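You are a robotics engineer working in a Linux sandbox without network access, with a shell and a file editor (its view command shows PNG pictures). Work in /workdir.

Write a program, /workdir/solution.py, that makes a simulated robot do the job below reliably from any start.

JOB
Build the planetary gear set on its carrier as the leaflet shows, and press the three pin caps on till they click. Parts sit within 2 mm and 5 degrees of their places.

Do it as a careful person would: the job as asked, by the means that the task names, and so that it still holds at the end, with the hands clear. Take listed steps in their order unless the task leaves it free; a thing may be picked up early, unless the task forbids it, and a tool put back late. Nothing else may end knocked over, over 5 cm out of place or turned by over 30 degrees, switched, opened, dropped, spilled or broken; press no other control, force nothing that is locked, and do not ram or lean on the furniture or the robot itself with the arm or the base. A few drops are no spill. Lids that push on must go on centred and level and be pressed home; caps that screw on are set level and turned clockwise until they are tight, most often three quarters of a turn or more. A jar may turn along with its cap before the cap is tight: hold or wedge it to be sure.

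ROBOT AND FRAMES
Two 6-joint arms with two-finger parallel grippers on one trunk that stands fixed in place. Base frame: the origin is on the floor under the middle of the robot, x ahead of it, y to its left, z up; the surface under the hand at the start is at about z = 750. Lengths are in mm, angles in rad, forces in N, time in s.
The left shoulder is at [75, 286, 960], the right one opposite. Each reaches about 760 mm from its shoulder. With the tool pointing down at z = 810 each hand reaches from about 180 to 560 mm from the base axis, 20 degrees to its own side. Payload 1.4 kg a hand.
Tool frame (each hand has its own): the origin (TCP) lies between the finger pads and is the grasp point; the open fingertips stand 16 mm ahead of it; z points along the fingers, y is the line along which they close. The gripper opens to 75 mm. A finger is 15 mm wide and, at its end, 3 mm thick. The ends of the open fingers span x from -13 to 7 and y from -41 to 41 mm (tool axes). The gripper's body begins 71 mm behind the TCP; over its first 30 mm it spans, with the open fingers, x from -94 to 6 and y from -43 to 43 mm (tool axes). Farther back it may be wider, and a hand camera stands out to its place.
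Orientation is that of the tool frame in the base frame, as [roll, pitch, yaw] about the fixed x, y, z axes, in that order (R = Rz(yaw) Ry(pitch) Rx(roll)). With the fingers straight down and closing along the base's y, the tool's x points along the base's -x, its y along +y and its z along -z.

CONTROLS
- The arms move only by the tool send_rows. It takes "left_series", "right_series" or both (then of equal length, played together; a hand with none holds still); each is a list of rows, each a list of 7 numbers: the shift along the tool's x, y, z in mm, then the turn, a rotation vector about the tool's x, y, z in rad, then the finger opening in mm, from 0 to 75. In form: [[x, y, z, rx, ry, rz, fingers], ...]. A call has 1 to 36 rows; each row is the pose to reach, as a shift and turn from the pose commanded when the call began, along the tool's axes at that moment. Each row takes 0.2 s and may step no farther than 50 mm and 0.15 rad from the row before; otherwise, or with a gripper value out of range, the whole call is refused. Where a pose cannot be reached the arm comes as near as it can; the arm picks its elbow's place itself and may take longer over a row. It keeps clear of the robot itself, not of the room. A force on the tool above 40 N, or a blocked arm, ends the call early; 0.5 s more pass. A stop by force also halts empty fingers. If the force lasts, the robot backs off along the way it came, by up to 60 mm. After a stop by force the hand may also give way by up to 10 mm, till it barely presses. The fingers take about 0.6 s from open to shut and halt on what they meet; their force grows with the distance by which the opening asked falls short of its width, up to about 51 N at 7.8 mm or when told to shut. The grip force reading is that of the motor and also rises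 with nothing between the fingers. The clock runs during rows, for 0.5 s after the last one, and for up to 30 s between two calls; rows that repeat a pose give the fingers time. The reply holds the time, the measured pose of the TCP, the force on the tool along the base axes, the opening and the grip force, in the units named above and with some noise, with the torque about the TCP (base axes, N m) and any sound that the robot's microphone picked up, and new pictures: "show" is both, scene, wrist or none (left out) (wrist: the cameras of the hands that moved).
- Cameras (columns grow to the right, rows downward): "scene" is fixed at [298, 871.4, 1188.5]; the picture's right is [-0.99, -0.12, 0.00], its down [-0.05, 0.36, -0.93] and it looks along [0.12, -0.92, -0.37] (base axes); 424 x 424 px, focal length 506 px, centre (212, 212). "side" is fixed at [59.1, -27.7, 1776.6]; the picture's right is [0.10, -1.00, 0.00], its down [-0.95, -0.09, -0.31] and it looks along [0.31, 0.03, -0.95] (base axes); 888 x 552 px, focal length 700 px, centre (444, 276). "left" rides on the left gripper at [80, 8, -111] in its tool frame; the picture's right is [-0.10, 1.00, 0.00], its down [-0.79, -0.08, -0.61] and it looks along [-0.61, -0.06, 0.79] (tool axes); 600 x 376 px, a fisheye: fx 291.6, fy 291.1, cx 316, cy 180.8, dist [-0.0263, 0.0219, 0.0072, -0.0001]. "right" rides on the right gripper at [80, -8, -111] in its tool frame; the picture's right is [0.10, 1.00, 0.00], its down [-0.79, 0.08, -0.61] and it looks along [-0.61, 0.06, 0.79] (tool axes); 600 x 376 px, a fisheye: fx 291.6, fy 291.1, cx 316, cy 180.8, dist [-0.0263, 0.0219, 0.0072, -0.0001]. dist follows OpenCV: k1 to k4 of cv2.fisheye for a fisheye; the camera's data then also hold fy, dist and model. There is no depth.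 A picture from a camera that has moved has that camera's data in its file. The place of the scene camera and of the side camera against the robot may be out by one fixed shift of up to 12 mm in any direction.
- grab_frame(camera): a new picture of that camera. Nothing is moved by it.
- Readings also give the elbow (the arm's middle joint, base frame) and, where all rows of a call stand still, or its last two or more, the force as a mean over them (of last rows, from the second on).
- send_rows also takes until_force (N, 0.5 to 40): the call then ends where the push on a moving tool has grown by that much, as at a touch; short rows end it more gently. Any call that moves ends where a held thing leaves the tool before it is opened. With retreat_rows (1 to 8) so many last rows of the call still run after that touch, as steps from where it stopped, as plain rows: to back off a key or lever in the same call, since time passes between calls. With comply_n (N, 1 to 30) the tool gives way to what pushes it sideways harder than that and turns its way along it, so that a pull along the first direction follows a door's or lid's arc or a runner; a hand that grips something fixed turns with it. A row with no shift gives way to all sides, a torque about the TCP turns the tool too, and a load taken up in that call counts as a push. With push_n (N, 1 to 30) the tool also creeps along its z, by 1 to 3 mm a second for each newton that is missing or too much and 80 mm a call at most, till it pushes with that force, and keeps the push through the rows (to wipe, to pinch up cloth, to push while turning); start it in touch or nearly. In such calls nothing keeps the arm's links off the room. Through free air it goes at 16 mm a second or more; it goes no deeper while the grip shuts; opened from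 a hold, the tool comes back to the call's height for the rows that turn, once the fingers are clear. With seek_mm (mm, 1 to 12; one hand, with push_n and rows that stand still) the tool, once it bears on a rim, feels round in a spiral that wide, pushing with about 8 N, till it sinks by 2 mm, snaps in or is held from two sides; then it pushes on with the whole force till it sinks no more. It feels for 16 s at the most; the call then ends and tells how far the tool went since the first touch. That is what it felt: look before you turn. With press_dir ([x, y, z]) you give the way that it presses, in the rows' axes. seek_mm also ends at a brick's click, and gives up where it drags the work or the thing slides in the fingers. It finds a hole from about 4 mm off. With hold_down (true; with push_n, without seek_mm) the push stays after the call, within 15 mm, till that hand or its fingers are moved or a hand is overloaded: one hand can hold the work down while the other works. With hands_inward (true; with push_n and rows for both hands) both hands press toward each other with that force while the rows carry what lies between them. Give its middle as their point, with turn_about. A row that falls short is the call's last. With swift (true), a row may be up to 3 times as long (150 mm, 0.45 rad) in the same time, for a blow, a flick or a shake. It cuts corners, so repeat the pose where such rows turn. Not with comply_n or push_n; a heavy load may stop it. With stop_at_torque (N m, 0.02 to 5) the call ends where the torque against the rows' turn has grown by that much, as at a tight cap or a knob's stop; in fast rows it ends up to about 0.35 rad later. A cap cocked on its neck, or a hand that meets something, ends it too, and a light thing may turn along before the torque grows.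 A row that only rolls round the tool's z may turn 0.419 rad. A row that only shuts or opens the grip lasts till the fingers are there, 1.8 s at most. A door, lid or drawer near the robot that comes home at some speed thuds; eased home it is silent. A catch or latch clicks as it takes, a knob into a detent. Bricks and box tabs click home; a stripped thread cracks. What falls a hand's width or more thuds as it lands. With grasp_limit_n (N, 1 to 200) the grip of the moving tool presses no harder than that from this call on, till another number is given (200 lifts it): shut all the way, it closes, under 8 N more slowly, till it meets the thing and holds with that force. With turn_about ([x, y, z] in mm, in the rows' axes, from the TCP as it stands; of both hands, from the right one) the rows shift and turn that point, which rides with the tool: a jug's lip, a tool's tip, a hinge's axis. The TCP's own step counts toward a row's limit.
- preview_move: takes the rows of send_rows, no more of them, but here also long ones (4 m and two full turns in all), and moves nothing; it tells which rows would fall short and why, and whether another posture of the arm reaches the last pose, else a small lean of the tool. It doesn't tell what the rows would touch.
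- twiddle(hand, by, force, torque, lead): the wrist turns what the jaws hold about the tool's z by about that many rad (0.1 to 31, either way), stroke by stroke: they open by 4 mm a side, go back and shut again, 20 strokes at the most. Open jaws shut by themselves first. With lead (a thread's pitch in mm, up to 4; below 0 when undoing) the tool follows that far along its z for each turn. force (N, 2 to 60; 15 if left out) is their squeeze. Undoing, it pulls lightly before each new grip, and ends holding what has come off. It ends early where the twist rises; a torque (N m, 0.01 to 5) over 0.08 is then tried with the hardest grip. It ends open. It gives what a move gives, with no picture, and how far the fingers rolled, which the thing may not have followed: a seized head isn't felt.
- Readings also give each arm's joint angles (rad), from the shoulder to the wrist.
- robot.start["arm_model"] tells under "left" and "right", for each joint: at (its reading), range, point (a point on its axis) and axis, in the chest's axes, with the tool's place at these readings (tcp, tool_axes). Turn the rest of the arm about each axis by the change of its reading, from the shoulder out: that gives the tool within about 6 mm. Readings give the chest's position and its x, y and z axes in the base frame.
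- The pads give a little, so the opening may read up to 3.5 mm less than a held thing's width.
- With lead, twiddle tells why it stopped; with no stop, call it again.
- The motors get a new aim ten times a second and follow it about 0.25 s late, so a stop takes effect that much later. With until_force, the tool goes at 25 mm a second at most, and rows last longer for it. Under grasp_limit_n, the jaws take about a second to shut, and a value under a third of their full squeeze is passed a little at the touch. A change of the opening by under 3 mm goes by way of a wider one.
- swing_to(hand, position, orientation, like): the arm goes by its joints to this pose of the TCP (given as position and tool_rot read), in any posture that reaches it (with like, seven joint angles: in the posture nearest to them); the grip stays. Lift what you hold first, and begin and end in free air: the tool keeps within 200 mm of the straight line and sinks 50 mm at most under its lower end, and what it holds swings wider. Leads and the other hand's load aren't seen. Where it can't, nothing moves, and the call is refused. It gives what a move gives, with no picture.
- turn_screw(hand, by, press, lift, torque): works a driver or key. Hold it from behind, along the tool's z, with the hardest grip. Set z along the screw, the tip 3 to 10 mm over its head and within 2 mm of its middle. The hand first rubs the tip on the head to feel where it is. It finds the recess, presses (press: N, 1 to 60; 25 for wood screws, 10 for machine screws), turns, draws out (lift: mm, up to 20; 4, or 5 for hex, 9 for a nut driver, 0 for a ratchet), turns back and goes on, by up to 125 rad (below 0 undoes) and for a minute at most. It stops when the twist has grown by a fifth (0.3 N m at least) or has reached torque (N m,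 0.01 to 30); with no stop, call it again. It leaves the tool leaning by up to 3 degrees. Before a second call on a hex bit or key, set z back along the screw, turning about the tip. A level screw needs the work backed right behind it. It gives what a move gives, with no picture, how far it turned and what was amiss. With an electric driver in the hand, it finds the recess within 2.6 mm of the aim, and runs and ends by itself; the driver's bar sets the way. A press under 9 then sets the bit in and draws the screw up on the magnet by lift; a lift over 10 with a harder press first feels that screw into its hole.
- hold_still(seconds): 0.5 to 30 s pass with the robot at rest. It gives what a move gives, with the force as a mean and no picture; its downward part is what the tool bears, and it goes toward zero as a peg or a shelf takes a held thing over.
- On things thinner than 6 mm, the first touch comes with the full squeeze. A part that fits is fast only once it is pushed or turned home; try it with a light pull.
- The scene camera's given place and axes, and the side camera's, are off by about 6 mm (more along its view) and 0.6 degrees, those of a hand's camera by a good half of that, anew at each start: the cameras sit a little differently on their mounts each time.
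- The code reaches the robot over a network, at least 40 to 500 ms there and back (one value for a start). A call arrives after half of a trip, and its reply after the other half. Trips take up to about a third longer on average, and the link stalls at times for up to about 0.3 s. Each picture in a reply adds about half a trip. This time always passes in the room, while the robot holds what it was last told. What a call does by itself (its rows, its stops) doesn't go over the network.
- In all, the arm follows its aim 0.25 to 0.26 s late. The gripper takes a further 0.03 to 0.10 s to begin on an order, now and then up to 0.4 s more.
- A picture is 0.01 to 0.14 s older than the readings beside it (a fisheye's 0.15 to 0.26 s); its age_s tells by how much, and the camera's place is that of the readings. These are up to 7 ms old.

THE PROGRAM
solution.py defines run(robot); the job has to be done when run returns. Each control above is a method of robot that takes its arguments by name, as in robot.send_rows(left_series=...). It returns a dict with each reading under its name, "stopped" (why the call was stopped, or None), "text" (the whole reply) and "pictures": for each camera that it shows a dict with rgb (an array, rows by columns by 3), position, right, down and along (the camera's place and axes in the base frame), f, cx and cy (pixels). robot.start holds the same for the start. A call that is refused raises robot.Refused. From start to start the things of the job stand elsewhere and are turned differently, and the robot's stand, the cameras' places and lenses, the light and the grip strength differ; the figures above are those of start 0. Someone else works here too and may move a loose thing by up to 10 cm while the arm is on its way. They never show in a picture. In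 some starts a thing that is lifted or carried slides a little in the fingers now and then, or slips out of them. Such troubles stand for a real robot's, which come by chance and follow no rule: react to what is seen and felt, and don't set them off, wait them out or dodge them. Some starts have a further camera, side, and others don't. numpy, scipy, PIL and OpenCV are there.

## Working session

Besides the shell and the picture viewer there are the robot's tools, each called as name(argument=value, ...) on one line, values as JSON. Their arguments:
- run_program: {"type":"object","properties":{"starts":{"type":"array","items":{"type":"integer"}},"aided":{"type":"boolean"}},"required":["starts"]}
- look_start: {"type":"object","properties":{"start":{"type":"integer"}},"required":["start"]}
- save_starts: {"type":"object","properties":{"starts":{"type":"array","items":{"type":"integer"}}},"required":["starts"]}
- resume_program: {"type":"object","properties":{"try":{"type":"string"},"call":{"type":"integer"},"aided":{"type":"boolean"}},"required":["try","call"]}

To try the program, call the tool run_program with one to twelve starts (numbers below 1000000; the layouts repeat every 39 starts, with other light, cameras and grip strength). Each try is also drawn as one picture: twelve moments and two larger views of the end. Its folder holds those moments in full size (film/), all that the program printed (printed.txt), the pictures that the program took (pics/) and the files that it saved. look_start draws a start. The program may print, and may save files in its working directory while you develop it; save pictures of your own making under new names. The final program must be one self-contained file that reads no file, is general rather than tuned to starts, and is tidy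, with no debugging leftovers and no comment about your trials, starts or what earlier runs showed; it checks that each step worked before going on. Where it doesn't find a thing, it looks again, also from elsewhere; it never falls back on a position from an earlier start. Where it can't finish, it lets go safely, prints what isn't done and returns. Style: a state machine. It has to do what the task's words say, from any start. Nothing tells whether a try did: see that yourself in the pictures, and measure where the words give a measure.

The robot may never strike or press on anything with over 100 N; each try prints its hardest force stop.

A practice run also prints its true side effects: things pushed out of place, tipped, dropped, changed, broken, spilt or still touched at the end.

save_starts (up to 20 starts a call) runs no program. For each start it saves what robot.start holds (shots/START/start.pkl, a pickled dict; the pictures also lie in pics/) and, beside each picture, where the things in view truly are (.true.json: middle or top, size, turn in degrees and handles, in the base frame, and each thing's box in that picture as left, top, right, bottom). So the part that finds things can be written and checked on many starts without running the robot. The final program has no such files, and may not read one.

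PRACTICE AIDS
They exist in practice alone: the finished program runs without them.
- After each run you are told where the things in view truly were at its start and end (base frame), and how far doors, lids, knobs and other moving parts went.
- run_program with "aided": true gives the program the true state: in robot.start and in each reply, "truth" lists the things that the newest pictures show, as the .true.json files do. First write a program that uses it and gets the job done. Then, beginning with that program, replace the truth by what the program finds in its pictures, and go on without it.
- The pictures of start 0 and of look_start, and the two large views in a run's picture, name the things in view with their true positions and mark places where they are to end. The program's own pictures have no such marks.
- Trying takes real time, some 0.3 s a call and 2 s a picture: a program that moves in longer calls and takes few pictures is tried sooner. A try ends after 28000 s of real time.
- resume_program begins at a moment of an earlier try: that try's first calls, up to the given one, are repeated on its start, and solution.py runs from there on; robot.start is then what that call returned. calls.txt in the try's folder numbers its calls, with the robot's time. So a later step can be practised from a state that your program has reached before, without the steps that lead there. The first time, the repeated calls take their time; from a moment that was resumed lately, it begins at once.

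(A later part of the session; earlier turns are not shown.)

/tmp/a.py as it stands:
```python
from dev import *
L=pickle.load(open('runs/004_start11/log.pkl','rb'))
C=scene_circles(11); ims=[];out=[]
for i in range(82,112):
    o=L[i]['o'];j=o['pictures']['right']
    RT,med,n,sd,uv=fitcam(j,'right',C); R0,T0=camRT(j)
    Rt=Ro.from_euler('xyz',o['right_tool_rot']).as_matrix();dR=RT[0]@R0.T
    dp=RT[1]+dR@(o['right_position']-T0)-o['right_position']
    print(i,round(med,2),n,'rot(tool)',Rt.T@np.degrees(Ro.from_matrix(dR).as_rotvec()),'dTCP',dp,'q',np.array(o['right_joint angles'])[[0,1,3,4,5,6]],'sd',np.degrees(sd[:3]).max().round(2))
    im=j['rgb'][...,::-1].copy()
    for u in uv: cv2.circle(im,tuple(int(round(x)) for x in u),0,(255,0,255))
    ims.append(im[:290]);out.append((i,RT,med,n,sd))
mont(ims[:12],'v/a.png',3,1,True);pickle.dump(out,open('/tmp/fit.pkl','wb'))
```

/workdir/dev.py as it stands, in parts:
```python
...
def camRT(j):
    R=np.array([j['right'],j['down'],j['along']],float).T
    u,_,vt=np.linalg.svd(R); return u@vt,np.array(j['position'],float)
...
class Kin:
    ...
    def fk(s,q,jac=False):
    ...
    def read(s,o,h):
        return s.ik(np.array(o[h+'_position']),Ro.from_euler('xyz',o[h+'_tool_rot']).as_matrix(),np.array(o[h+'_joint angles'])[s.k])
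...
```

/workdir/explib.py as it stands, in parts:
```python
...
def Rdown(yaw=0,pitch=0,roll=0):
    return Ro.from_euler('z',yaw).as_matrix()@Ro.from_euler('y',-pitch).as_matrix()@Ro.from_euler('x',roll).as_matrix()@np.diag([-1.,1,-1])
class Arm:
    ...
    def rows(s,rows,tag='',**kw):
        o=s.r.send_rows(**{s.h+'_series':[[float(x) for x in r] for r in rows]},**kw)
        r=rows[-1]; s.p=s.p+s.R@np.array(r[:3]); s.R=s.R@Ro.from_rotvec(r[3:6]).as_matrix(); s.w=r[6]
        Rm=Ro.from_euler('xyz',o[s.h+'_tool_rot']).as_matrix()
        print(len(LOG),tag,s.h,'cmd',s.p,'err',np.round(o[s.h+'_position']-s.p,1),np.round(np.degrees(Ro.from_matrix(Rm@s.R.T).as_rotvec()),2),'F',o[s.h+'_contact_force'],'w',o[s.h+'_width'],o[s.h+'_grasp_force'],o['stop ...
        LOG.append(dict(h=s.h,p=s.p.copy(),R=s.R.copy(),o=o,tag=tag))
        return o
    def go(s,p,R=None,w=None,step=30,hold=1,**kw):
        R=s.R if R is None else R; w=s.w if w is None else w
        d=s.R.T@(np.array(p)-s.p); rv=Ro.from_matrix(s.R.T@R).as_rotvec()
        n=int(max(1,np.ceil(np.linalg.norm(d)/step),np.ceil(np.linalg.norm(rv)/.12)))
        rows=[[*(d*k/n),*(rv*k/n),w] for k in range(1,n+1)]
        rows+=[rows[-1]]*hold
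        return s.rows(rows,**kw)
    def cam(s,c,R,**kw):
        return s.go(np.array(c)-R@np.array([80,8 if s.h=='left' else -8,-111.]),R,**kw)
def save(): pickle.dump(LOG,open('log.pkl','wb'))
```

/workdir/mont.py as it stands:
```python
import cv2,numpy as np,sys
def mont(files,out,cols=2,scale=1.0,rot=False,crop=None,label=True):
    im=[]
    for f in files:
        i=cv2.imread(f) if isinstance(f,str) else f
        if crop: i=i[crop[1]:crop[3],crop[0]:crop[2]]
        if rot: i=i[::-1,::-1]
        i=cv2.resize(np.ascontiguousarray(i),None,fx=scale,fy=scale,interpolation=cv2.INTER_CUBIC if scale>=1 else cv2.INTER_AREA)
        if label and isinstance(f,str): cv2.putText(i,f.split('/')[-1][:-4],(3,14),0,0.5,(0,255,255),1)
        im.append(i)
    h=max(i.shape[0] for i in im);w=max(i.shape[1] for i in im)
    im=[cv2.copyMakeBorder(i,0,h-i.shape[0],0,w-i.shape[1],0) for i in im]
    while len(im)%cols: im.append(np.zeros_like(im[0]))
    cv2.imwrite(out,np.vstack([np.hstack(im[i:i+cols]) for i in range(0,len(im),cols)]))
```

View /workdir/v/a.png

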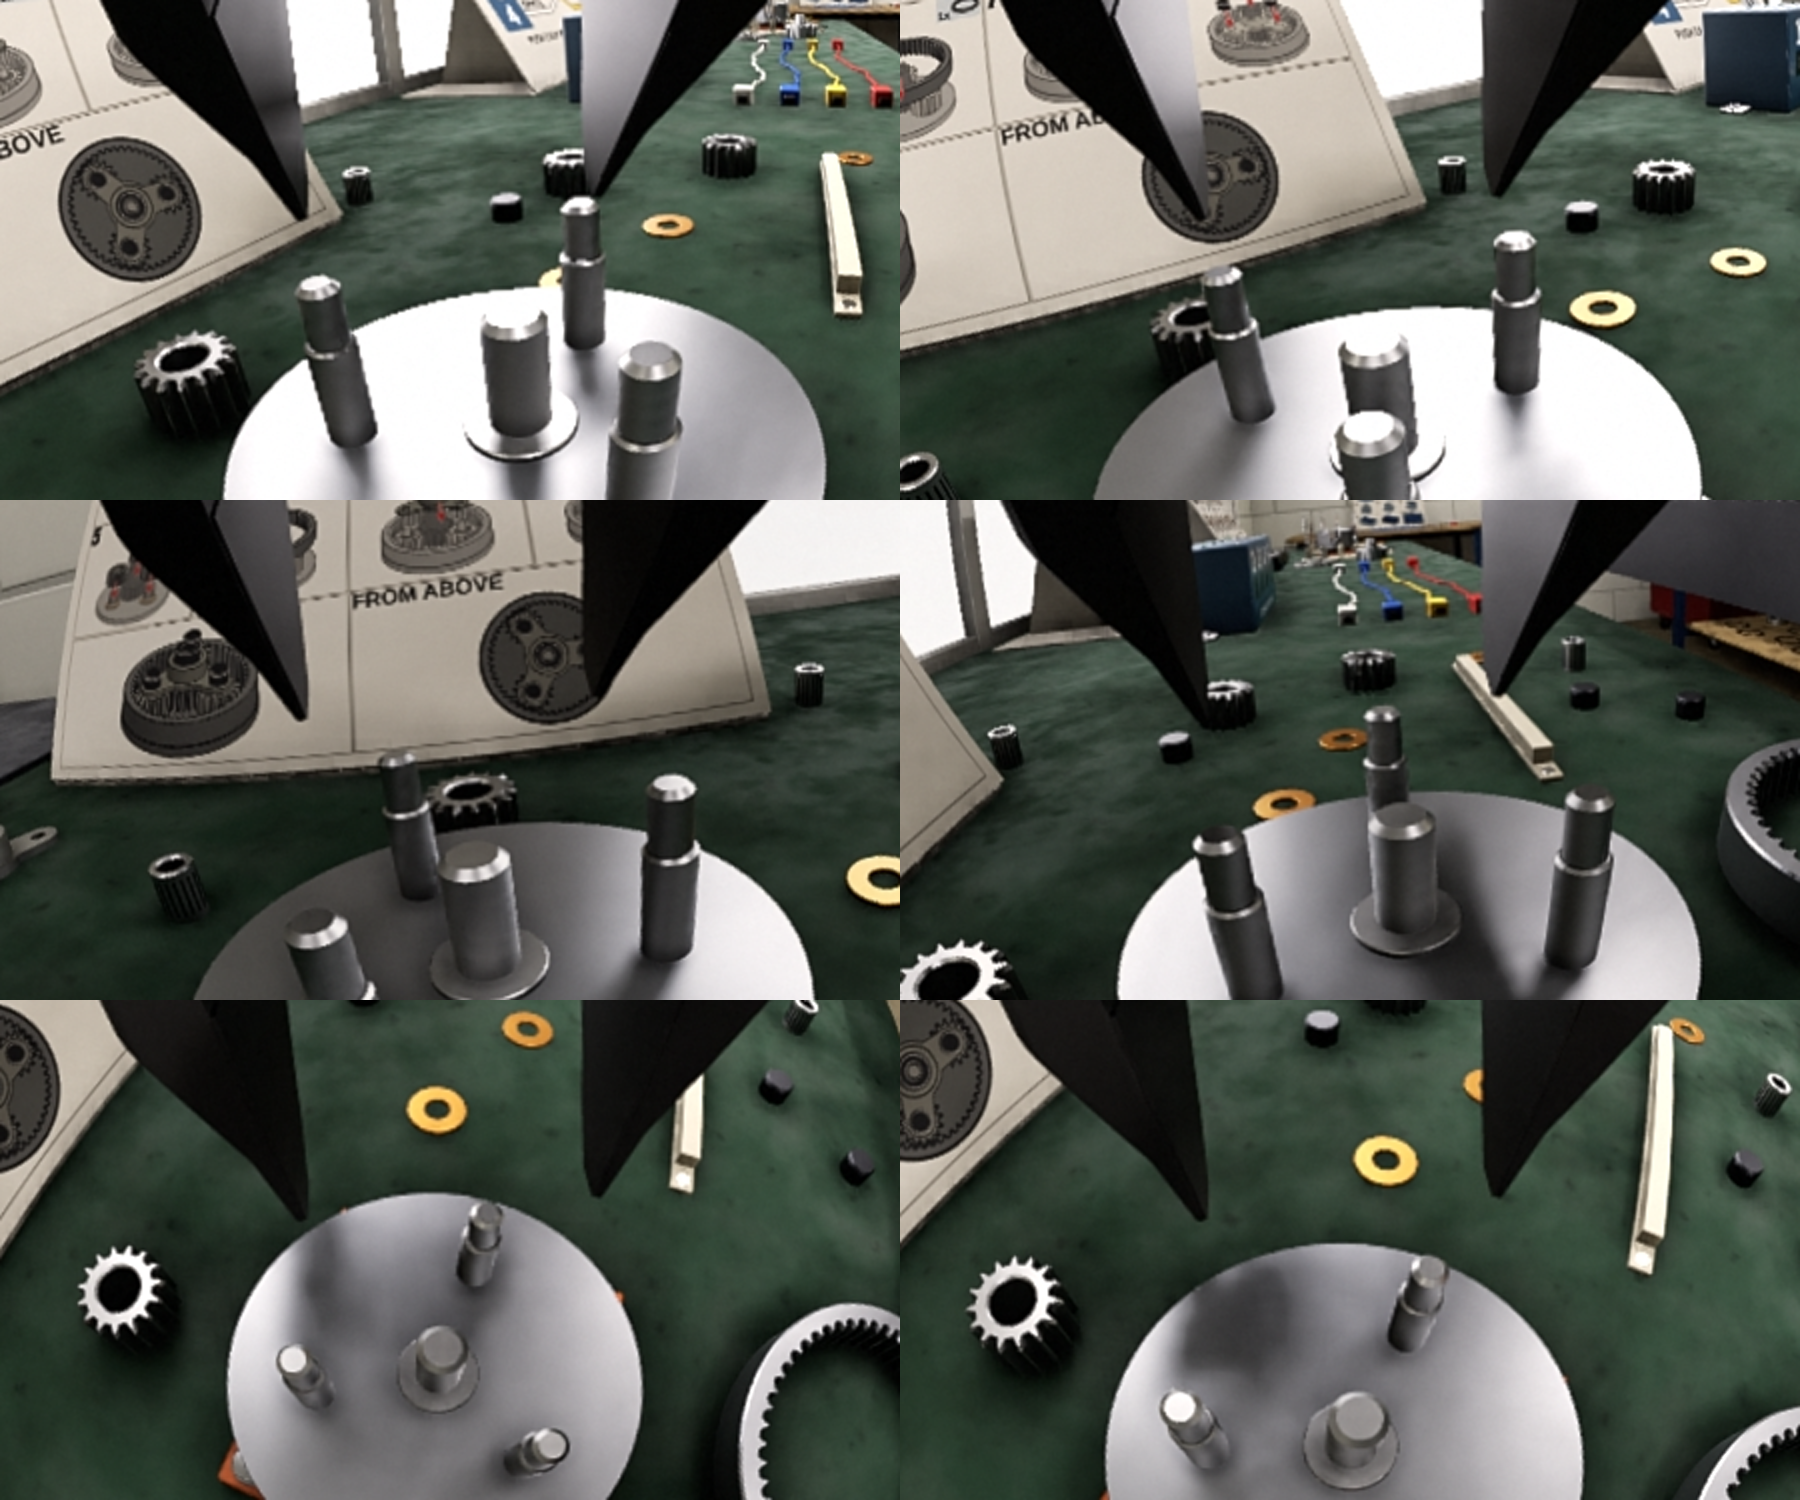

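```bash
cd /workdir; time python3 - < /tmp/a.py
```

```text
82 0.23 249 rot(tool) [ 1.59 -1.62 -4.61] dTCP [ 2.07  3.78 -4.08] q [0.78 1.09 0.53 1.51 1.58 0.42] sd 0.23
83 0.28 249 rot(tool) [ 0.67 -2.36 -4.78] dTCP [ 0.19  0.81 -1.89] q [0.89 0.7  1.33 0.93 1.75 0.74] sd 0.23
84 0.29 234 rot(tool) [ 0.76 -1.15 -4.61] dTCP [4.65 3.86 3.77] q [ 0.27  0.2   2.    0.96  1.59 -0.43] sd 0.24
85 0.25 225 rot(tool) [ 0.31 -0.77 -3.92] dTCP [ 6.32  4.95 -2.64] q [ 0.84  0.91  0.92  1.33  1.58 -0.17] sd 0.26
86 0.28 204 rot(tool) [ 1.48  0.83 -4.77] dTCP [1.55 8.41 2.5 ] q [ 0.56  0.52  1.67  0.9   1.47 -1.1 ] sd 0.15
87 0.38 199 rot(tool) [-0.18  1.34 -4.89] dTCP [7.89 8.69 3.57] q [ 0.98  0.41  1.67  1.04  1.57 -0.19] sd 0.35
88 0.2 277 rot(tool) [ 1.03 -1.14 -4.7 ] dTCP [2.2  3.84 2.38] q [ 0.79  0.38  1.86  0.78  1.56 -0.17] sd 0.16
89 0.2 210 rot(tool) [ 2.06 -0.96 -4.6 ] dTCP [3.5  5.93 7.18] q [ 0.11  0.98  0.79  1.38  1.59 -0.53] sd 0.39
90 0.19 188 rot(tool) [-1.13 -1.36 -4.76] dTCP [-2.36  0.47  3.26] q [-0.01  0.22  1.96  0.93  1.62  0.89] sd 0.36
91 0.34 215 rot(tool) [ 0.95  1.36 -4.83] dTCP [7.16 6.9  5.11] q [ 0.36  0.68  1.24  1.    1.42 -0.62] sd 0.26
92 0.27 182 rot(tool) [ 1.76 -0.16 -4.94] dTCP [2.56 4.82 6.35] q [ 0.17 -0.03  2.37  0.7   1.46 -0.82] sd 0.36
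93 0.18 179 rot(tool) [ 0.96 -2.95 -4.5 ] dTCP [-3.44  3.58  5.44] q [0.16 0.26 1.89 0.81 1.65 0.41] sd 0.38
94 0.15 312 rot(tool) [-0.09 -2.62 -4.57] dTCP [-1.82  0.71  1.01] q [0.46 0.4  1.69 0.96 1.68 0.92] sd 0.14
95 0.31 265 rot(tool) [ 0.09 -0.51 -3.88] dTCP [ 3.58  7.36 -0.27] q [ 0.97  0.53  1.58  1.04  1.6  -1.05] sd 0.22
96 0.18 331 rot(tool) [ 0.89 -0.53 -4.69] dTCP [4.45 8.   2.53] q [ 0.57  1.01  0.72  1.45  1.63 -0.9 ] sd 0.15
97 0.22 219 rot(tool) [-0.26  1.26 -5.11] dTCP [7.08 7.79 5.02] q [ 0.33  0.69  1.35  1.03  1.39 -1.16] sd 0.19
98 0.17 234 rot(tool) [-0.26 -2.71 -4.82] dTCP [-2.75  1.98  2.23] q [0.4  0.35 1.74 0.94 1.72 0.95] sd 0.31
99 0.29 173 rot(tool) [ 1.32 -2.42 -4.61] dTCP [-0.34  4.03  4.42] q [0.18 0.65 1.39 0.98 1.6  0.19] sd 0.3
100 0.28 226 rot(tool) [ 1.74  0.63 -4.17] dTCP [1.75 6.44 6.17] q [ 0.57  0.06  2.3   0.58  1.45 -0.56] sd 0.2
101 0.27 238 rot(tool) [ 0.35  0.11 -3.92] dTCP [3.48 7.78 1.73] q [ 0.83  0.27  1.86  0.92  1.36 -1.13] sd 0.26
102 0.13 168 rot(tool) [ 0.79 -0.96 -3.99] dTCP [ 3.53  3.81 -2.14] q [ 0.84  0.74  1.11  1.07  1.57 -0.01] sd 0.32
103 0.21 241 rot(tool) [ 1.08  0.96 -4.81] dTCP [7.29 8.49 2.85] q [ 0.4   1.09  0.51  1.52  1.56 -0.44] sd 0.25
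104 0.32 235 rot(tool) [ 0.71 -3.82 -4.25] dTCP [ 0.71 -0.46  1.32] q [0.43 1.07 0.74 1.41 1.56 0.23] sd 0.32
105 0.27 268 rot(tool) [ 0.61 -1.62 -4.19] dTCP [4.3  2.04 2.45] q [ 0.46  0.59  1.51  1.09  1.58 -0.18] sd 0.31
106 0.17 228 rot(tool) [ 1.32 -1.48 -5.15] dTCP [2.38 2.55 2.31] q [ 0.48  0.6   1.38  0.94  1.56 -0.08] sd 0.27
107 0.27 280 rot(tool) [ 0.86 -1.45 -4.2 ] dTCP [3.97 2.78 1.43] q [ 0.75  0.74  1.25  1.2   1.58 -0.18] sd 0.22
108 0.38 227 rot(tool) [ 0.99 -0.91 -4.51] dTCP [3.48 3.93 4.58] q [ 0.29  0.59  1.53  0.94  1.49 -0.83] sd 0.25
109 0.18 219 rot(tool) [ 0.25 -0.19 -3.98] dTCP [ 5.32  5.35 -1.99] q [ 0.81  0.91  1.01  1.19  1.56 -0.44] sd 0.19
110 0.28 230 rot(tool) [ 0.38  0.13 -4.8 ] dTCP [4.46 3.5  3.2 ] q [0.79 0.26 1.99 0.65 1.68 0.39] sd 0.17
111 0.21 290 rot(tool) [-0.48 -1.33 -4.64] dTCP [1.11 1.25 4.33] q [0.64 0.19 2.14 0.64 1.76 0.78] sd 0.12
real	0m11.069s
user	0m11.018s
sys	0m0.191s
```

View /workdir/v/a.png

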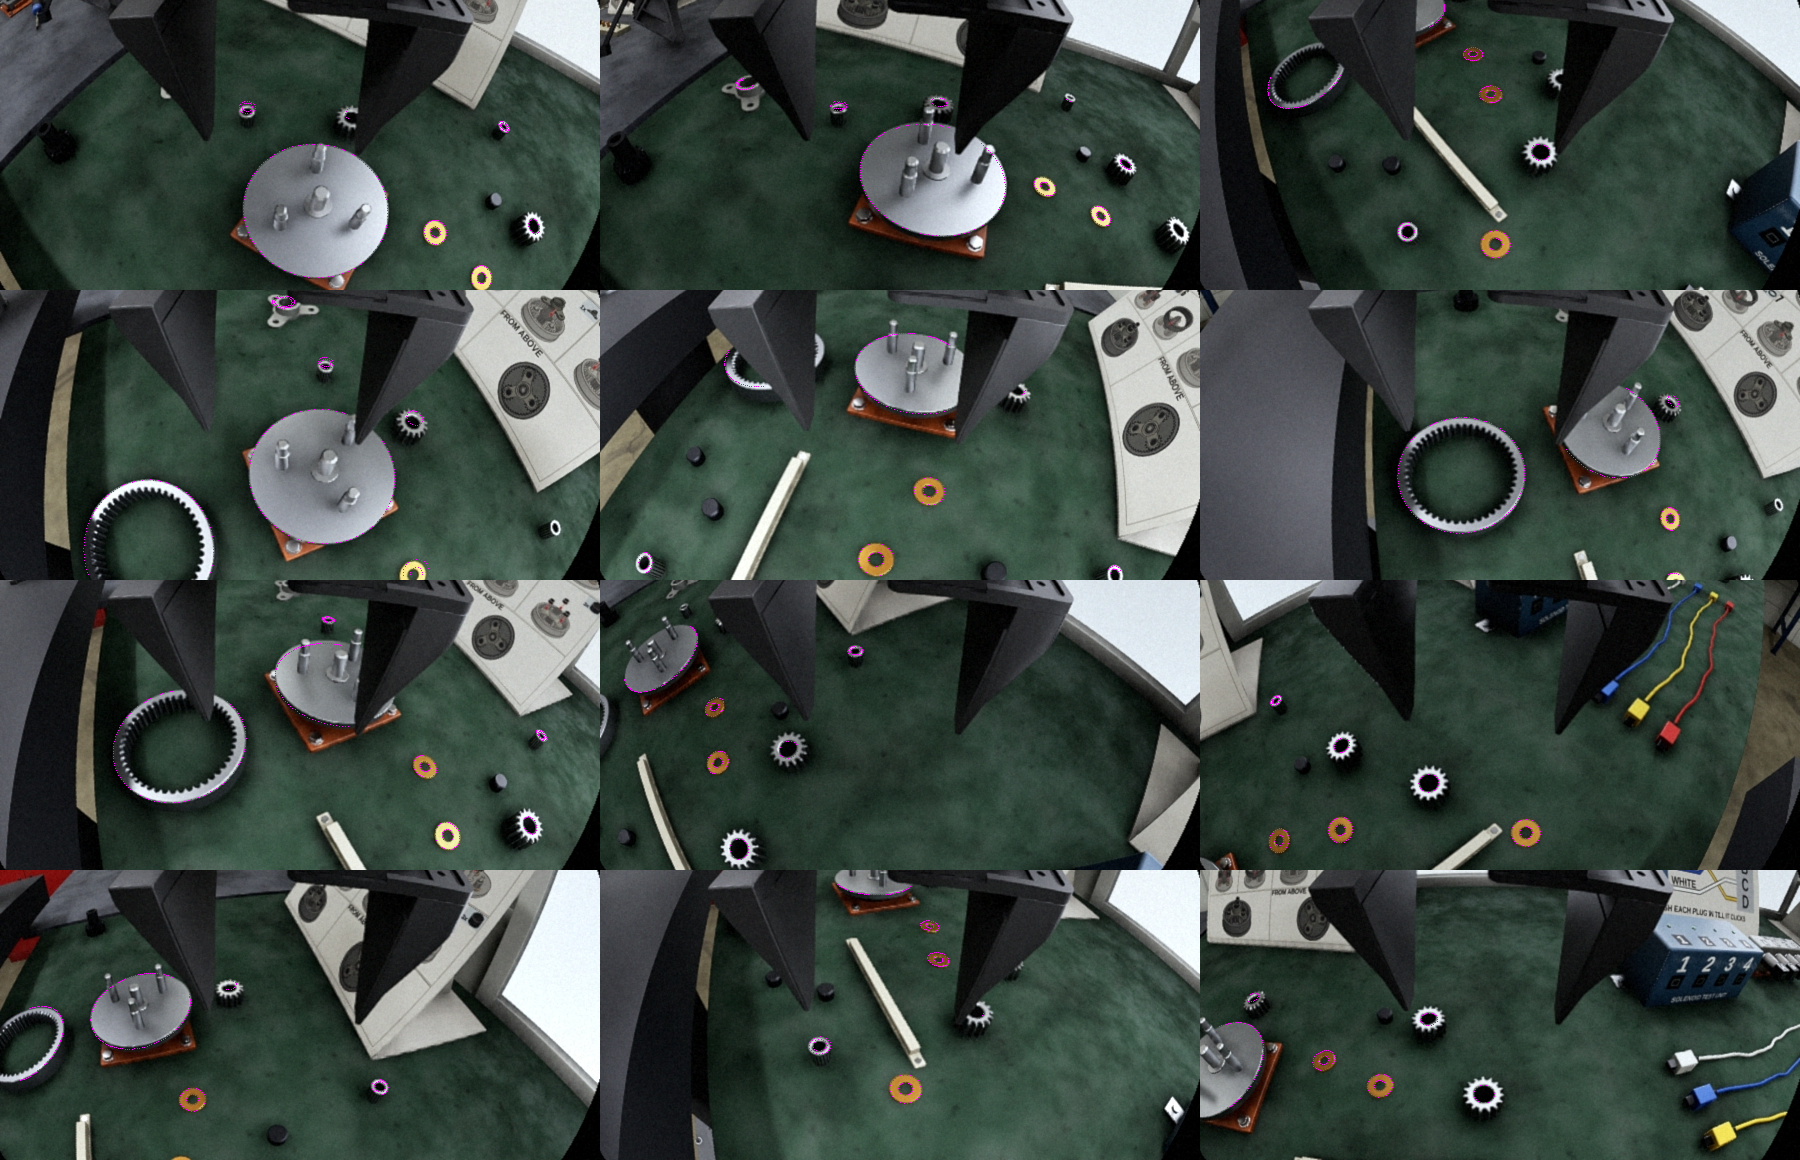

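```bash
cd /workdir; cat > /tmp/b.py <<'E'
from dev import *
np.set_printoptions(precision=2,suppress=True,linewidth=200)
L=pickle.load(open('runs/004_start11/log.pkl','rb'));st=pickle.load(open(f'shots/11/start.pkl','rb'));K=Kin(st,'right')
out=pickle.load(open('/tmp/fit.pkl','rb'))
D=[];Q=[];DQ=[];Js=[];E=[]
for i,RT,med,n,sd in out:
    o=L[i]['o'];j=o['pictures']['right'];R0,T0=camRT(j);dR=RT[0]@R0.T
    dp=RT[1]+dR@(o['right_position']-T0)-o['right_position']
    q=np.array(o['right_joint angles'])[K.k];qp=np.array(L[i-1]['o']['right_joint angles'])[K.k]
    p,R,J=K.fk(q,True);e=np.r_[dp,Ro.from_matrix(dR).as_rotvec()];dq=np.linalg.solve(J,e)
    print(i,np.degrees(dq),'q',q,'dir',q-qp)
    Q.append(q);DQ.append(q-qp);Js.append(J);E.append(e)
E
python3 - < /tmp/b.py
```

```text
82 [ 1.21  1.14 -1.55 -0.42  2.14 -3.4 ] q [0.78 1.09 0.53 1.51 1.58 0.42] dir [ 1.12  0.99 -1.1   0.11  0.    0.76]
83 [ 1.19 -0.35  1.1  -1.84  2.3  -3.82] q [0.89 0.7  1.33 0.93 1.75 0.74] dir [ 0.11 -0.39  0.8  -0.57  0.17  0.32]
84 [ 1.19 -0.73 -0.27 -0.33  0.18 -3.44] q [ 0.27  0.2   2.    0.96  1.59 -0.43] dir [-0.61 -0.5   0.68  0.03 -0.16 -1.17]
85 [ 0.25  1.39 -2.09 -0.12  0.16 -3.68] q [ 0.84  0.91  0.92  1.33  1.58 -0.17] dir [ 0.57  0.71 -1.08  0.37 -0.01  0.26]
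86 [ 1.78 -0.5   0.27 -0.89  1.51 -2.89] q [ 0.56  0.52  1.67  0.9   1.47 -1.1 ] dir [-0.28 -0.39  0.75 -0.43 -0.11 -0.93]
87 [ 0.33  3.35 -5.43  3.42  0.08 -4.56] q [ 0.98  0.41  1.67  1.04  1.57 -0.19] dir [ 0.42 -0.11  0.    0.14  0.1   0.91]
88 [ 1.13 -0.6   0.22 -0.93  0.96 -3.56] q [ 0.79  0.38  1.86  0.78  1.56 -0.17] dir [-0.19 -0.03  0.19 -0.27 -0.01  0.02]
89 [ 1.44 -2.15  2.22 -1.92  1.27 -3.2 ] q [ 0.11  0.98  0.79  1.38  1.59 -0.53] dir [-0.68  0.61 -1.07  0.61  0.03 -0.36]
90 [ 0.69 -1.7   1.15 -1.15  0.37 -4.15] q [-0.01  0.22  1.96  0.93  1.62  0.89] dir [-0.12 -0.76  1.16 -0.45  0.03  1.42]
91 [ 1.46  2.18 -4.8   2.97  1.88 -3.47] q [ 0.36  0.68  1.24  1.    1.42 -0.62] dir [ 0.38  0.46 -0.72  0.07 -0.2  -1.51]
92 [ 2.41 -2.04  0.35  0.04  1.33 -2.38] q [ 0.17 -0.03  2.37  0.7   1.46 -0.82] dir [-0.19 -0.71  1.13 -0.3   0.04 -0.2 ]
93 [ 2.26 -2.67  2.11 -1.58  2.46 -2.45] q [0.16 0.26 1.89 0.81 1.65 0.41] dir [-0.01  0.29 -0.47  0.11  0.19  1.23]
94 [ 1.49 -1.23  1.33 -1.6   2.16 -3.25] q [0.46 0.4  1.69 0.96 1.68 0.92] dir [ 0.3   0.14 -0.2   0.16  0.03  0.51]
95 [ 0.22  0.87 -1.39  0.19 -0.4  -3.67] q [ 0.97  0.53  1.58  1.04  1.6  -1.05] dir [ 0.51  0.13 -0.11  0.08 -0.08 -1.98]
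96 [ 0.81  0.6  -1.83  0.25  0.11 -3.94] q [ 0.57  1.01  0.72  1.45  1.63 -0.9 ] dir [-0.4   0.48 -0.86  0.41  0.03  0.15]
97 [ 1.28  1.75 -4.07  2.85  1.15 -3.95] q [ 0.33  0.69  1.35  1.03  1.39 -1.16] dir [-0.24 -0.32  0.63 -0.42 -0.24 -0.26]
98 [ 1.78 -1.42  1.33 -1.46  2.23 -3.31] q [0.4  0.35 1.74 0.94 1.72 0.95] dir [ 0.07 -0.33  0.39 -0.09  0.33  2.1 ]
99 [ 1.67 -2.11  2.31 -2.28  1.96 -3.02] q [0.18 0.65 1.39 0.98 1.6  0.19] dir [-0.21  0.3  -0.35  0.04 -0.12 -0.75]
100 [ 2.68 -0.51 -1.02  0.81  2.33 -1.48] q [ 0.57  0.06  2.3   0.58  1.45 -0.56] dir [ 0.39 -0.59  0.92 -0.4  -0.15 -0.76]
101 [ 0.8   0.71 -1.31  0.16  0.33 -3.05] q [ 0.83  0.27  1.86  0.92  1.36 -1.13] dir [ 0.25  0.21 -0.44  0.34 -0.08 -0.57]
102 [ 0.64  0.32 -0.04 -1.25  0.91 -3.36] q [ 0.84  0.74  1.11  1.07  1.57 -0.01] dir [ 0.02  0.48 -0.75  0.16  0.2   1.12]
103 [  1.41   8.52 -17.09   8.97   1.41  -3.41] q [ 0.4   1.09  0.51  1.52  1.56 -0.44] dir [-0.44  0.34 -0.61  0.45 -0.   -0.43]
104 [ 0.8  -6.13 10.54 -7.97  1.5  -3.42] q [0.43 1.07 0.74 1.41 1.56 0.23] dir [ 0.03 -0.02  0.23 -0.11  0.    0.67]
105 [ 0.56 -0.88  0.46 -1.27  0.28 -3.65] q [ 0.46  0.59  1.51  1.09  1.58 -0.18] dir [ 0.03 -0.48  0.77 -0.32  0.02 -0.41]
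106 [ 1.14 -0.96  1.08 -1.7   1.45 -4.03] q [ 0.48  0.6   1.38  0.94  1.56 -0.08] dir [ 0.01  0.01 -0.13 -0.15 -0.02  0.1 ]
107 [ 0.54 -0.74  0.61 -1.46  0.55 -3.68] q [ 0.75  0.74  1.25  1.2   1.58 -0.18] dir [ 0.27  0.14 -0.13  0.26  0.02 -0.1 ]
108 [ 0.7  -1.17  0.74 -0.98  0.06 -3.7 ] q [ 0.29  0.59  1.53  0.94  1.49 -0.83] dir [-0.46 -0.15  0.28 -0.26 -0.09 -0.64]
109 [ 0.36  1.64 -2.56  0.65  0.16 -3.62] q [ 0.81  0.91  1.01  1.19  1.56 -0.44] dir [ 0.52  0.32 -0.52  0.25  0.07  0.39]
110 [ 0.62  1.35 -2.57  1.55  0.45 -4.17] q [0.79 0.26 1.99 0.65 1.68 0.39] dir [-0.03 -0.65  0.99 -0.54  0.12  0.83]
111 [ 0.9  -0.67 -0.25 -0.22  0.75 -3.98] q [0.64 0.19 2.14 0.64 1.76 0.78] dir [-0.15 -0.06  0.15 -0.01  0.08  0.4 ]
```

```bash
cd /workdir; cat > /tmp/b.py <<'E'
from dev import *
np.set_printoptions(precision=2,suppress=True,linewidth=200)
L=pickle.load(open('runs/004_start11/log.pkl','rb'));st=pickle.load(open(f'shots/11/start.pkl','rb'));K=Kin(st,'right')
out=pickle.load(open('/tmp/fit.pkl','rb'))
rows=[]
for i,RT,med,n,sd in out:
    o=L[i]['o'];j=o['pictures']['right'];R0,T0=camRT(j);dR=RT[0]@R0.T
    dp=RT[1]+dR@(o['right_position']-T0)-o['right_position']
    q=np.array(o['right_joint angles'])[K.k];qp=np.array(L[i-1]['o']['right_joint angles'])[K.k]
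    p,R,J=K.fk(q,True);e=np.r_[dp,Ro.from_matrix(dR).as_rotvec()]
    B=np.array([np.cross(J[3:,1],[0,0,1]),J[3:,1],[0,0,1]])
    rows.append((i,B@np.degrees(e[3:]),B@dp,B@R[:,2],B@R[:,0],q,q-qp))
for r in sorted(rows,key=lambda r:r[5][5]): print(r[0],'rot',r[1],'dp',r[2],'z',r[3][:2],'q',r[5],'dir',np.sign(r[6]).astype(int))
E
python3 - < /tmp/b.py
```

```text
97 rot [-1.45 -0.18  5.06] dp [9.22 5.07 5.02] z [0.08 0.18] q [ 0.33  0.69  1.35  1.03  1.39 -1.16] dir [-1 -1  1 -1 -1 -1]
101 rot [-0.61 -1.07  3.74] dp [8.08 2.71 1.73] z [0.09 0.2 ] q [ 0.83  0.27  1.86  0.92  1.36 -1.13] dir [ 1  1 -1  1 -1 -1]
86 rot [-1.66 -1.41  4.57] dp [5.78 6.3  2.5 ] z [0.05 0.1 ] q [ 0.56  0.52  1.67  0.9   1.47 -1.1 ] dir [-1 -1  1 -1 -1 -1]
95 rot [ 0.44 -0.22  3.88] dp [ 8.1   1.21 -0.27] z [-0.01 -0.03] q [ 0.97  0.53  1.58  1.04  1.6  -1.05] dir [ 1  1 -1  1 -1 -1]
96 rot [ 0.04 -0.74  4.75] dp [8.07 4.32 2.53] z [-0.04 -0.06] q [ 0.57  1.01  0.72  1.45  1.63 -0.9 ] dir [-1  1 -1  1  1  1]
108 rot [-0.35 -1.71  4.38] dp [4.45 2.77 4.58] z [0.08 0.08] q [ 0.29  0.59  1.53  0.94  1.49 -0.83] dir [-1 -1  1 -1 -1 -1]
92 rot [-1.57 -1.91  4.63] dp [3.35 4.31 6.35] z [0.1  0.11] q [ 0.17 -0.03  2.37  0.7   1.46 -0.82] dir [-1 -1  1 -1  1 -1]
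91 rot [-2.59 -0.17  4.39] dp [9.14 3.91 5.11] z [0.22 0.15] q [ 0.36  0.68  1.24  1.    1.42 -0.62] dir [ 1  1 -1  1 -1 -1]
100 rot [-2.58 -0.9   3.66] dp [4.97 4.45 6.17] z [0.2  0.12] q [ 0.57  0.06  2.3   0.58  1.45 -0.56] dir [ 1 -1  1 -1 -1 -1]
89 rot [-1.21 -1.78  4.66] dp [4.14 5.5  7.18] z [-0.02 -0.02] q [ 0.11  0.98  0.79  1.38  1.59 -0.53] dir [-1  1 -1  1  1 -1]
103 rot [-1.49  0.37  4.78] dp [10.04  4.95  2.85] z [0.02 0.01] q [ 0.4   1.09  0.51  1.52  1.56 -0.44] dir [-1  1 -1  1 -1 -1]
109 rot [-0.28 -0.33  3.97] dp [ 7.54 -0.17 -1.99] z [0.03 0.01] q [ 0.81  0.91  1.01  1.19  1.56 -0.44] dir [ 1  1 -1  1  1  1]
84 rot [-0.09 -1.27  4.64] dp [5.51 2.47 3.77] z [-0.03 -0.02] q [ 0.27  0.2   2.    0.96  1.59 -0.43] dir [-1 -1  1  1 -1 -1]
87 rot [-0.18  1.33  4.89] dp [11.61 -1.76  3.57] z [0.02 0.  ] q [ 0.98  0.41  1.67  1.04  1.57 -0.19] dir [ 1 -1  0  1  1  1]
107 rot [-0.38 -1.53  4.25] dp [ 4.8  -0.66  1.43] z [-0.05 -0.01] q [ 0.75  0.74  1.25  1.2   1.58 -0.18] dir [ 1  1 -1  1  1 -1]
105 rot [-0.09 -1.65  4.22] dp [ 4.76 -0.1   2.45] z [-0.05 -0.01] q [ 0.46  0.59  1.51  1.09  1.58 -0.18] dir [ 1 -1  1 -1  1 -1]
85 rot [-0.09 -0.77  3.93] dp [ 7.91 -1.39 -2.64] z [-0.02 -0.01] q [ 0.84  0.91  0.92  1.33  1.58 -0.17] dir [ 1  1 -1  1 -1  1]
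88 rot [-1.42 -1.35  4.54] dp [4.28 1.12 2.38] z [0.13 0.01] q [ 0.79  0.38  1.86  0.78  1.56 -0.17] dir [-1 -1  1 -1 -1  1]
106 rot [-2.28 -1.61  4.76] dp [3.29 1.17 2.31] z [0.21 0.01] q [ 0.48  0.6   1.38  0.94  1.56 -0.08] dir [ 1  1 -1 -1 -1  1]
102 rot [-1.59 -0.97  3.74] dp [ 5.19 -0.11 -2.14] z [0.21 0.  ] q [ 0.84  0.74  1.11  1.07  1.57 -0.01] dir [ 1  1 -1  1  1  1]
99 rot [-2.31 -1.98  4.42] dp [0.4  4.02 4.42] z [ 0.12 -0.03] q [0.18 0.65 1.39 0.98 1.6  0.19] dir [-1  1 -1  1 -1 -1]
104 rot [-1.23 -3.59  4.33] dp [ 0.44 -0.72  1.32] z [-0.08  0.01] q [0.43 1.07 0.74 1.41 1.56 0.23] dir [ 1 -1  1 -1  0  1]
110 rot [-1.44  0.79  4.53] dp [ 5.63 -0.68  3.2 ] z [ 0.24 -0.11] q [0.79 0.26 1.99 0.65 1.68 0.39] dir [-1 -1  1 -1  1  1]
93 rot [-2.84 -1.94  4.24] dp [-2.82  4.09  5.44] z [ 0.17 -0.08] q [0.16 0.26 1.89 0.81 1.65 0.41] dir [-1  1 -1  1  1  1]
82 rot [-2.2  -0.81  4.57] dp [ 4.13  1.24 -4.08] z [ 0.02 -0.01] q [0.78 1.09 0.53 1.51 1.58 0.42] dir [ 1  1 -1  1  0  1]
83 rot [-2.92 -0.42  4.49] dp [ 0.75  0.37 -1.89] z [ 0.17 -0.18] q [0.89 0.7  1.33 0.93 1.75 0.74] dir [ 1 -1  1 -1  1  1]
111 rot [-1.41 -0.39  4.62] dp [1.63 0.34 4.33] z [ 0.17 -0.19] q [0.64 0.19 2.14 0.64 1.76 0.78] dir [-1 -1  1 -1  1  1]
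90 rot [-0.52 -1.51  4.82] dp [-2.37  0.44  3.26] z [ 0.03 -0.05] q [-0.01  0.22  1.96  0.93  1.62  0.89] dir [-1 -1  1 -1  1  1]
94 rot [-2.43 -1.16  4.53] dp [-1.31  1.45  1.01] z [ 0.08 -0.11] q [0.46 0.4  1.69 0.96 1.68 0.92] dir [ 1  1 -1  1  1  1]
98 rot [-2.57 -1.05  4.8 ] dp [-1.78  2.89  2.23] z [ 0.11 -0.15] q [0.4  0.35 1.74 0.94 1.72 0.95] dir [ 1 -1  1 -1  1  1]
```

```bash
cd /workdir; cat > body.py <<'E'
def run(robot):
    t0=time.time()
    L=Arm(robot,'left');Rr=Arm(robot,'right')
    S=dict(show='wrist')
    Rr.go([300,-400,1000],Rdown())
    R=Rdown(-.6,.15);P=np.array([400,10,850.])
    L.go(P+[0,0,60],R); L.go(P,R,**S,tag='p0')
    for k in range(3):
        o=robot.hold_still(seconds=2); print(o['left_position'],o['left_tool_rot'],o['left_contact_force'])
    for ax in range(3):
        e=np.eye(3)[ax]
        for k,d in enumerate(list(range(1,9))+list(range(7,-9,-1))+list(range(-7,1))):
            L.go(P+e*d*1.25,R,tag=f'ax{ax}',**(S if k%2 else {}))
    rng=np.random.default_rng(1)
    for k in range(8):
        d=rng.normal(size=3)*15
        L.go(P+d,R); L.go(P,R,hold=3,tag='ret',**S)
    for k in range(6):
        d=rng.normal(size=3)*15
        L.go(P+d,R); L.go(P,R)
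        rows=[]
        for i in range(16):
            a=(1-i/16)*(-1)**i; rows.append([5*a,5*a,5*a,0.01*a,0.01*a,0.01*a,75])
        L.rows(rows+[[0,0,0,0,0,0,75]]*2,tag='dither',**S)
    for w in (75,50,30,16,0):
        L.go([430,15,900],Rdown(0,0.6),w=w,hold=5,**S,tag='fingers')
    L.go([430,15,900],Rdown(0,0.2),w=75,hold=3)
    for name,c,h in (('bear',(453,122),20),('spider',(458,248),16),('sun',(298,291),46),('ring',(241,6),19)):
        yaw=-.3 if name in('bear','spider') else -1.3
        u=np.array([np.cos(yaw),np.sin(yaw),0]);c=np.array([*c,750.])
        R=Rdown(yaw,.55)
        L.cam(c+[0,0,200]-u*50,R); L.cam(c+[0,0,h+80 if name!='sun' else 100]-u*65,R,**S,tag=name); L.cam(c+[0,0,200]-u*50,R)
        R=Rdown(yaw,0.1)
        L.cam(c+[0,0,220]-u*50,R); L.cam(c+[0,0,145]-u*(45 if name!='ring' else 65),R,**S,tag=name); L.cam(c+[0,0,220]-u*50,R)
    save(); print('real',time.time()-t0)
E
python3 - <<'E'
s=open('explib.py').read()
s=s.replace("        Rm=Ro.from_euler('xyz',o[s.h+'_tool_rot']).as_matrix()\n","        Rm=Ro.from_euler('xyz',o[s.h+'_tool_rot']).as_matrix()\n        if 'now the measured' in o['text'] or 'out of reach' in o['text']: s.p=np.array(o[s.h+'_position']);s.R=Rm;print('RESYNC',o['text'][-300:])\n")
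open('explib.py','w').write(s)
E
cat explib.py body.py > solution.py
```

```text
(no output)
```

run_program(starts=[11])

```text
start 11: the program ran to its end; ended at 241 s after 166 calls; force stops 0; side effects: none; picture: runs/005_start11/film.png
truly, at the start (base frame, mm): pinion washer middle [431.0, -95.0, 751.0], turned -60.0 degrees; needle bearing middle [453.0, 122.0, 760.0], turned 51.0 degrees; planet pinion middle [501.0, 27.0, 760.0], turned -2.0 degrees; pinion washer middle [406.0, -158.0, 751.0], turned -85.0 degrees; needle bearing middle [255.0, -235.0, 760.0], turned 18.0 degrees; planet pinion middle [471.0, -202.0, 760.0], turned -151.0 degrees; pinion washer middle [306.0, -283.0, 751.0], turned -104.0 degrees; needle bearing middle [588.0, -151.0, 760.0], turned -96.0 degrees; planet pinion middle [387.0, -248.0, 760.0], turned -170.0 degrees; sun pinion middle [298.0, 291.0, 773.0], turned 1.0 degrees; ring gear middle [241.0, 6.0, 759.0], turned 30.0 degrees; carrier spider middle [458.0, 248.0, 758.0], turned -143.0 degrees; pin cap middle [277.0, -169.0, 755.0], turned -154.0 degrees; pin cap middle [230.0, -133.0, 755.0], turned 63.0 degrees; pin cap middle [488.0, -153.0, 755.0], turned -84.0 degrees; planet carrier middle [395.0, 15.0, 786.0], turned -90.0 degrees
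truly, at the end (base frame, mm): pinion washer middle [431.0, -95.0, 751.0], turned -60.0 degrees; needle bearing middle [453.0, 122.0, 760.0], turned 51.0 degrees; planet pinion middle [501.0, 27.0, 760.0], turned -2.0 degrees; pinion washer middle [406.0, -158.0, 751.0], turned -85.0 degrees; needle bearing middle [255.0, -235.0, 760.0], turned 18.0 degrees; planet pinion middle [471.0, -202.0, 760.0], turned -151.0 degrees; pinion washer middle [306.0, -283.0, 751.0], turned -104.0 degrees; needle bearing middle [588.0, -151.0, 760.0], turned -96.0 degrees; planet pinion middle [387.0, -248.0, 760.0], turned -170.0 degrees; sun pinion middle [298.0, 291.0, 773.0], turned 1.0 degrees; ring gear middle [241.0, 6.0, 759.0], turned 30.0 degrees; carrier spider middle [458.0, 248.0, 758.0], turned -143.0 degrees; pin cap middle [277.0, -169.0, 755.0], turned -154.0 degrees; pin cap middle [230.0, -133.0, 755.0], turned 63.0 degrees; pin cap middle [488.0, -153.0, 755.0], turned -84.0 degrees; planet carrier middle [395.0, 15.0, 786.0], turned -90.0 degrees
8] err [-1.2 -0.6 -6.5] [ 0.47  0.27 -0.09] F [-1.0, 0.2, 0.0] w 74.8 0.0 None
142  left cmd [489.5  102.34 867.54] err [ 0.6 -0.8  1.8] [-0.06 -0.7  -0.3 ] F [-3.6, 1.0, -0.1] w 74.8 0.0 None
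143 bear left cmd [494.28 100.86 792.54] err [ 0.9 -1.4  4.9] [ 0.08 -0.44 -0.18] F [-2.3, 1.8, 0.9] w 74.8 0.0 None
144  left cmd [489.5  102.34 867.54] err [-0.9  0.1 -3.5] [ 0.41  0.23 -0.17] F [-1.8, 1.2, -0.4] w 74.8 0.1 None
145  left cmd [528.45 217.83 897.18] err [ 0.  -2.4 -0.6] [0.43 0.47 0.25] F [1.9, -0.3, -0.5] w 74.8 0.0 None
146 spider left cmd [514.12 222.27 793.18] err [ 1.2 -2.   5. ] [ 0.22 -0.37  0.16] F [1.4, -0.8, -0.3] w 74.8 0.1 None
147  left cmd [528.45 217.83 897.18] err [-2.2  1.2 -5.4] [0.37 0.61 0.19] F [-1.7, 0.7, -0.2] w 74.8 0.1 None
148  left cmd [494.5  228.34 867.54] err [1.1 0.9 2.4] [-0.33 -0.38  0.06] F [-3.6, 0.8, -0.4] w 74.8 0.0 None
149 spider left cmd [499.28 226.86 792.54] err [3.2 0.2 5.6] [-0.19 -0.3  -0.04] F [5.1, -0.4, 0.0] w 74.8 0.1 None
150  left cmd [494.5  228.34 867.54] err [-0.5  0.7 -4. ] [-0.09  0.39  0.06] F [-0.6, 0.4, -0.2] w 74.8 0.1 None
151  left cmd [310.68 215.42 897.18] err [ 0.6 -1.5 -0.7] [ 0.27 -0.11 -0.1 ] F [2.5, -0.7, 0.1] w 74.8 0.0 None
152 sun left cmd [306.67 229.87 797.18] err [ 2.4 -2.1  2.2] [ 0.25 -0.47 -0.  ] F [0.2, -0.4, 1.2] w 74.8 0.1 None
153  left cmd [310.68 215.42 897.18] err [-2.1  1.8 -2.9] [-0.18  0.23 -0.2 ] F [1.6, 0.5, -0.5] w 74.8 0.0 None
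154  left cmd [301.17 249.66 867.54] err [ 0.5  1.  -0.1] [-0.44 -0.14 -0.09] F [1.5, 0.8, -0.1] w 74.8 0.2 None
155 sun left cmd [302.51 244.84 792.54] err [ 1.4 -0.3  1.5] [-0.6  -0.2  -0.09] F [1.1, 0.2, 0.2] w 74.8 0.1 None
156  left cmd [301.17 249.66 867.54] err [-2.2 -1.3 -3.3] [-0.25  0.68 -0.28] F [0.1, 0.8, -1.5] w 74.8 0.0 None
157  left cmd [253.68 -69.58 897.18] err [-1.1  2.4 -0.4] [ 0.06  0.2  -0.03] F [0.3, 0.8, -0.3] w 74.8 0.0 None
158 ring left cmd [249.67 -55.13 796.18] err [-0.4 -3.   2. ] [-0.54 -0.18  0.1 ] F [0.1, -0.6, 1.3] w 74.8 0.2 None
159  left cmd [253.68 -69.58 897.18] err [ 0.   1.4 -4.1] [ 0.09  0.31 -0.09] F [0.3, -0.1, -0.8] w 74.8 0.0 None
160  left cmd [244.17 -35.34 867.54] err [0.9 0.6 0.1] [-0.38  0.28  0.16] F [-1.0, 1.5, -0.6] w 74.8 0.1 None
161 ring left cmd [240.16 -20.89 792.54] err [-0.7 -2.4  3.8] [-0.46  0.14  0.23] F [-0.6, 0.2, 0.3] w 74.8 0.0 None
162  left cmd [244.17 -35.34 867.54] err [-2.   0.6 -3.2] [ 0.36  0.43 -0.06] F [-0.4, 0.9, -0.6] w 74.8 0.1 None
real 172.09065008163452
```

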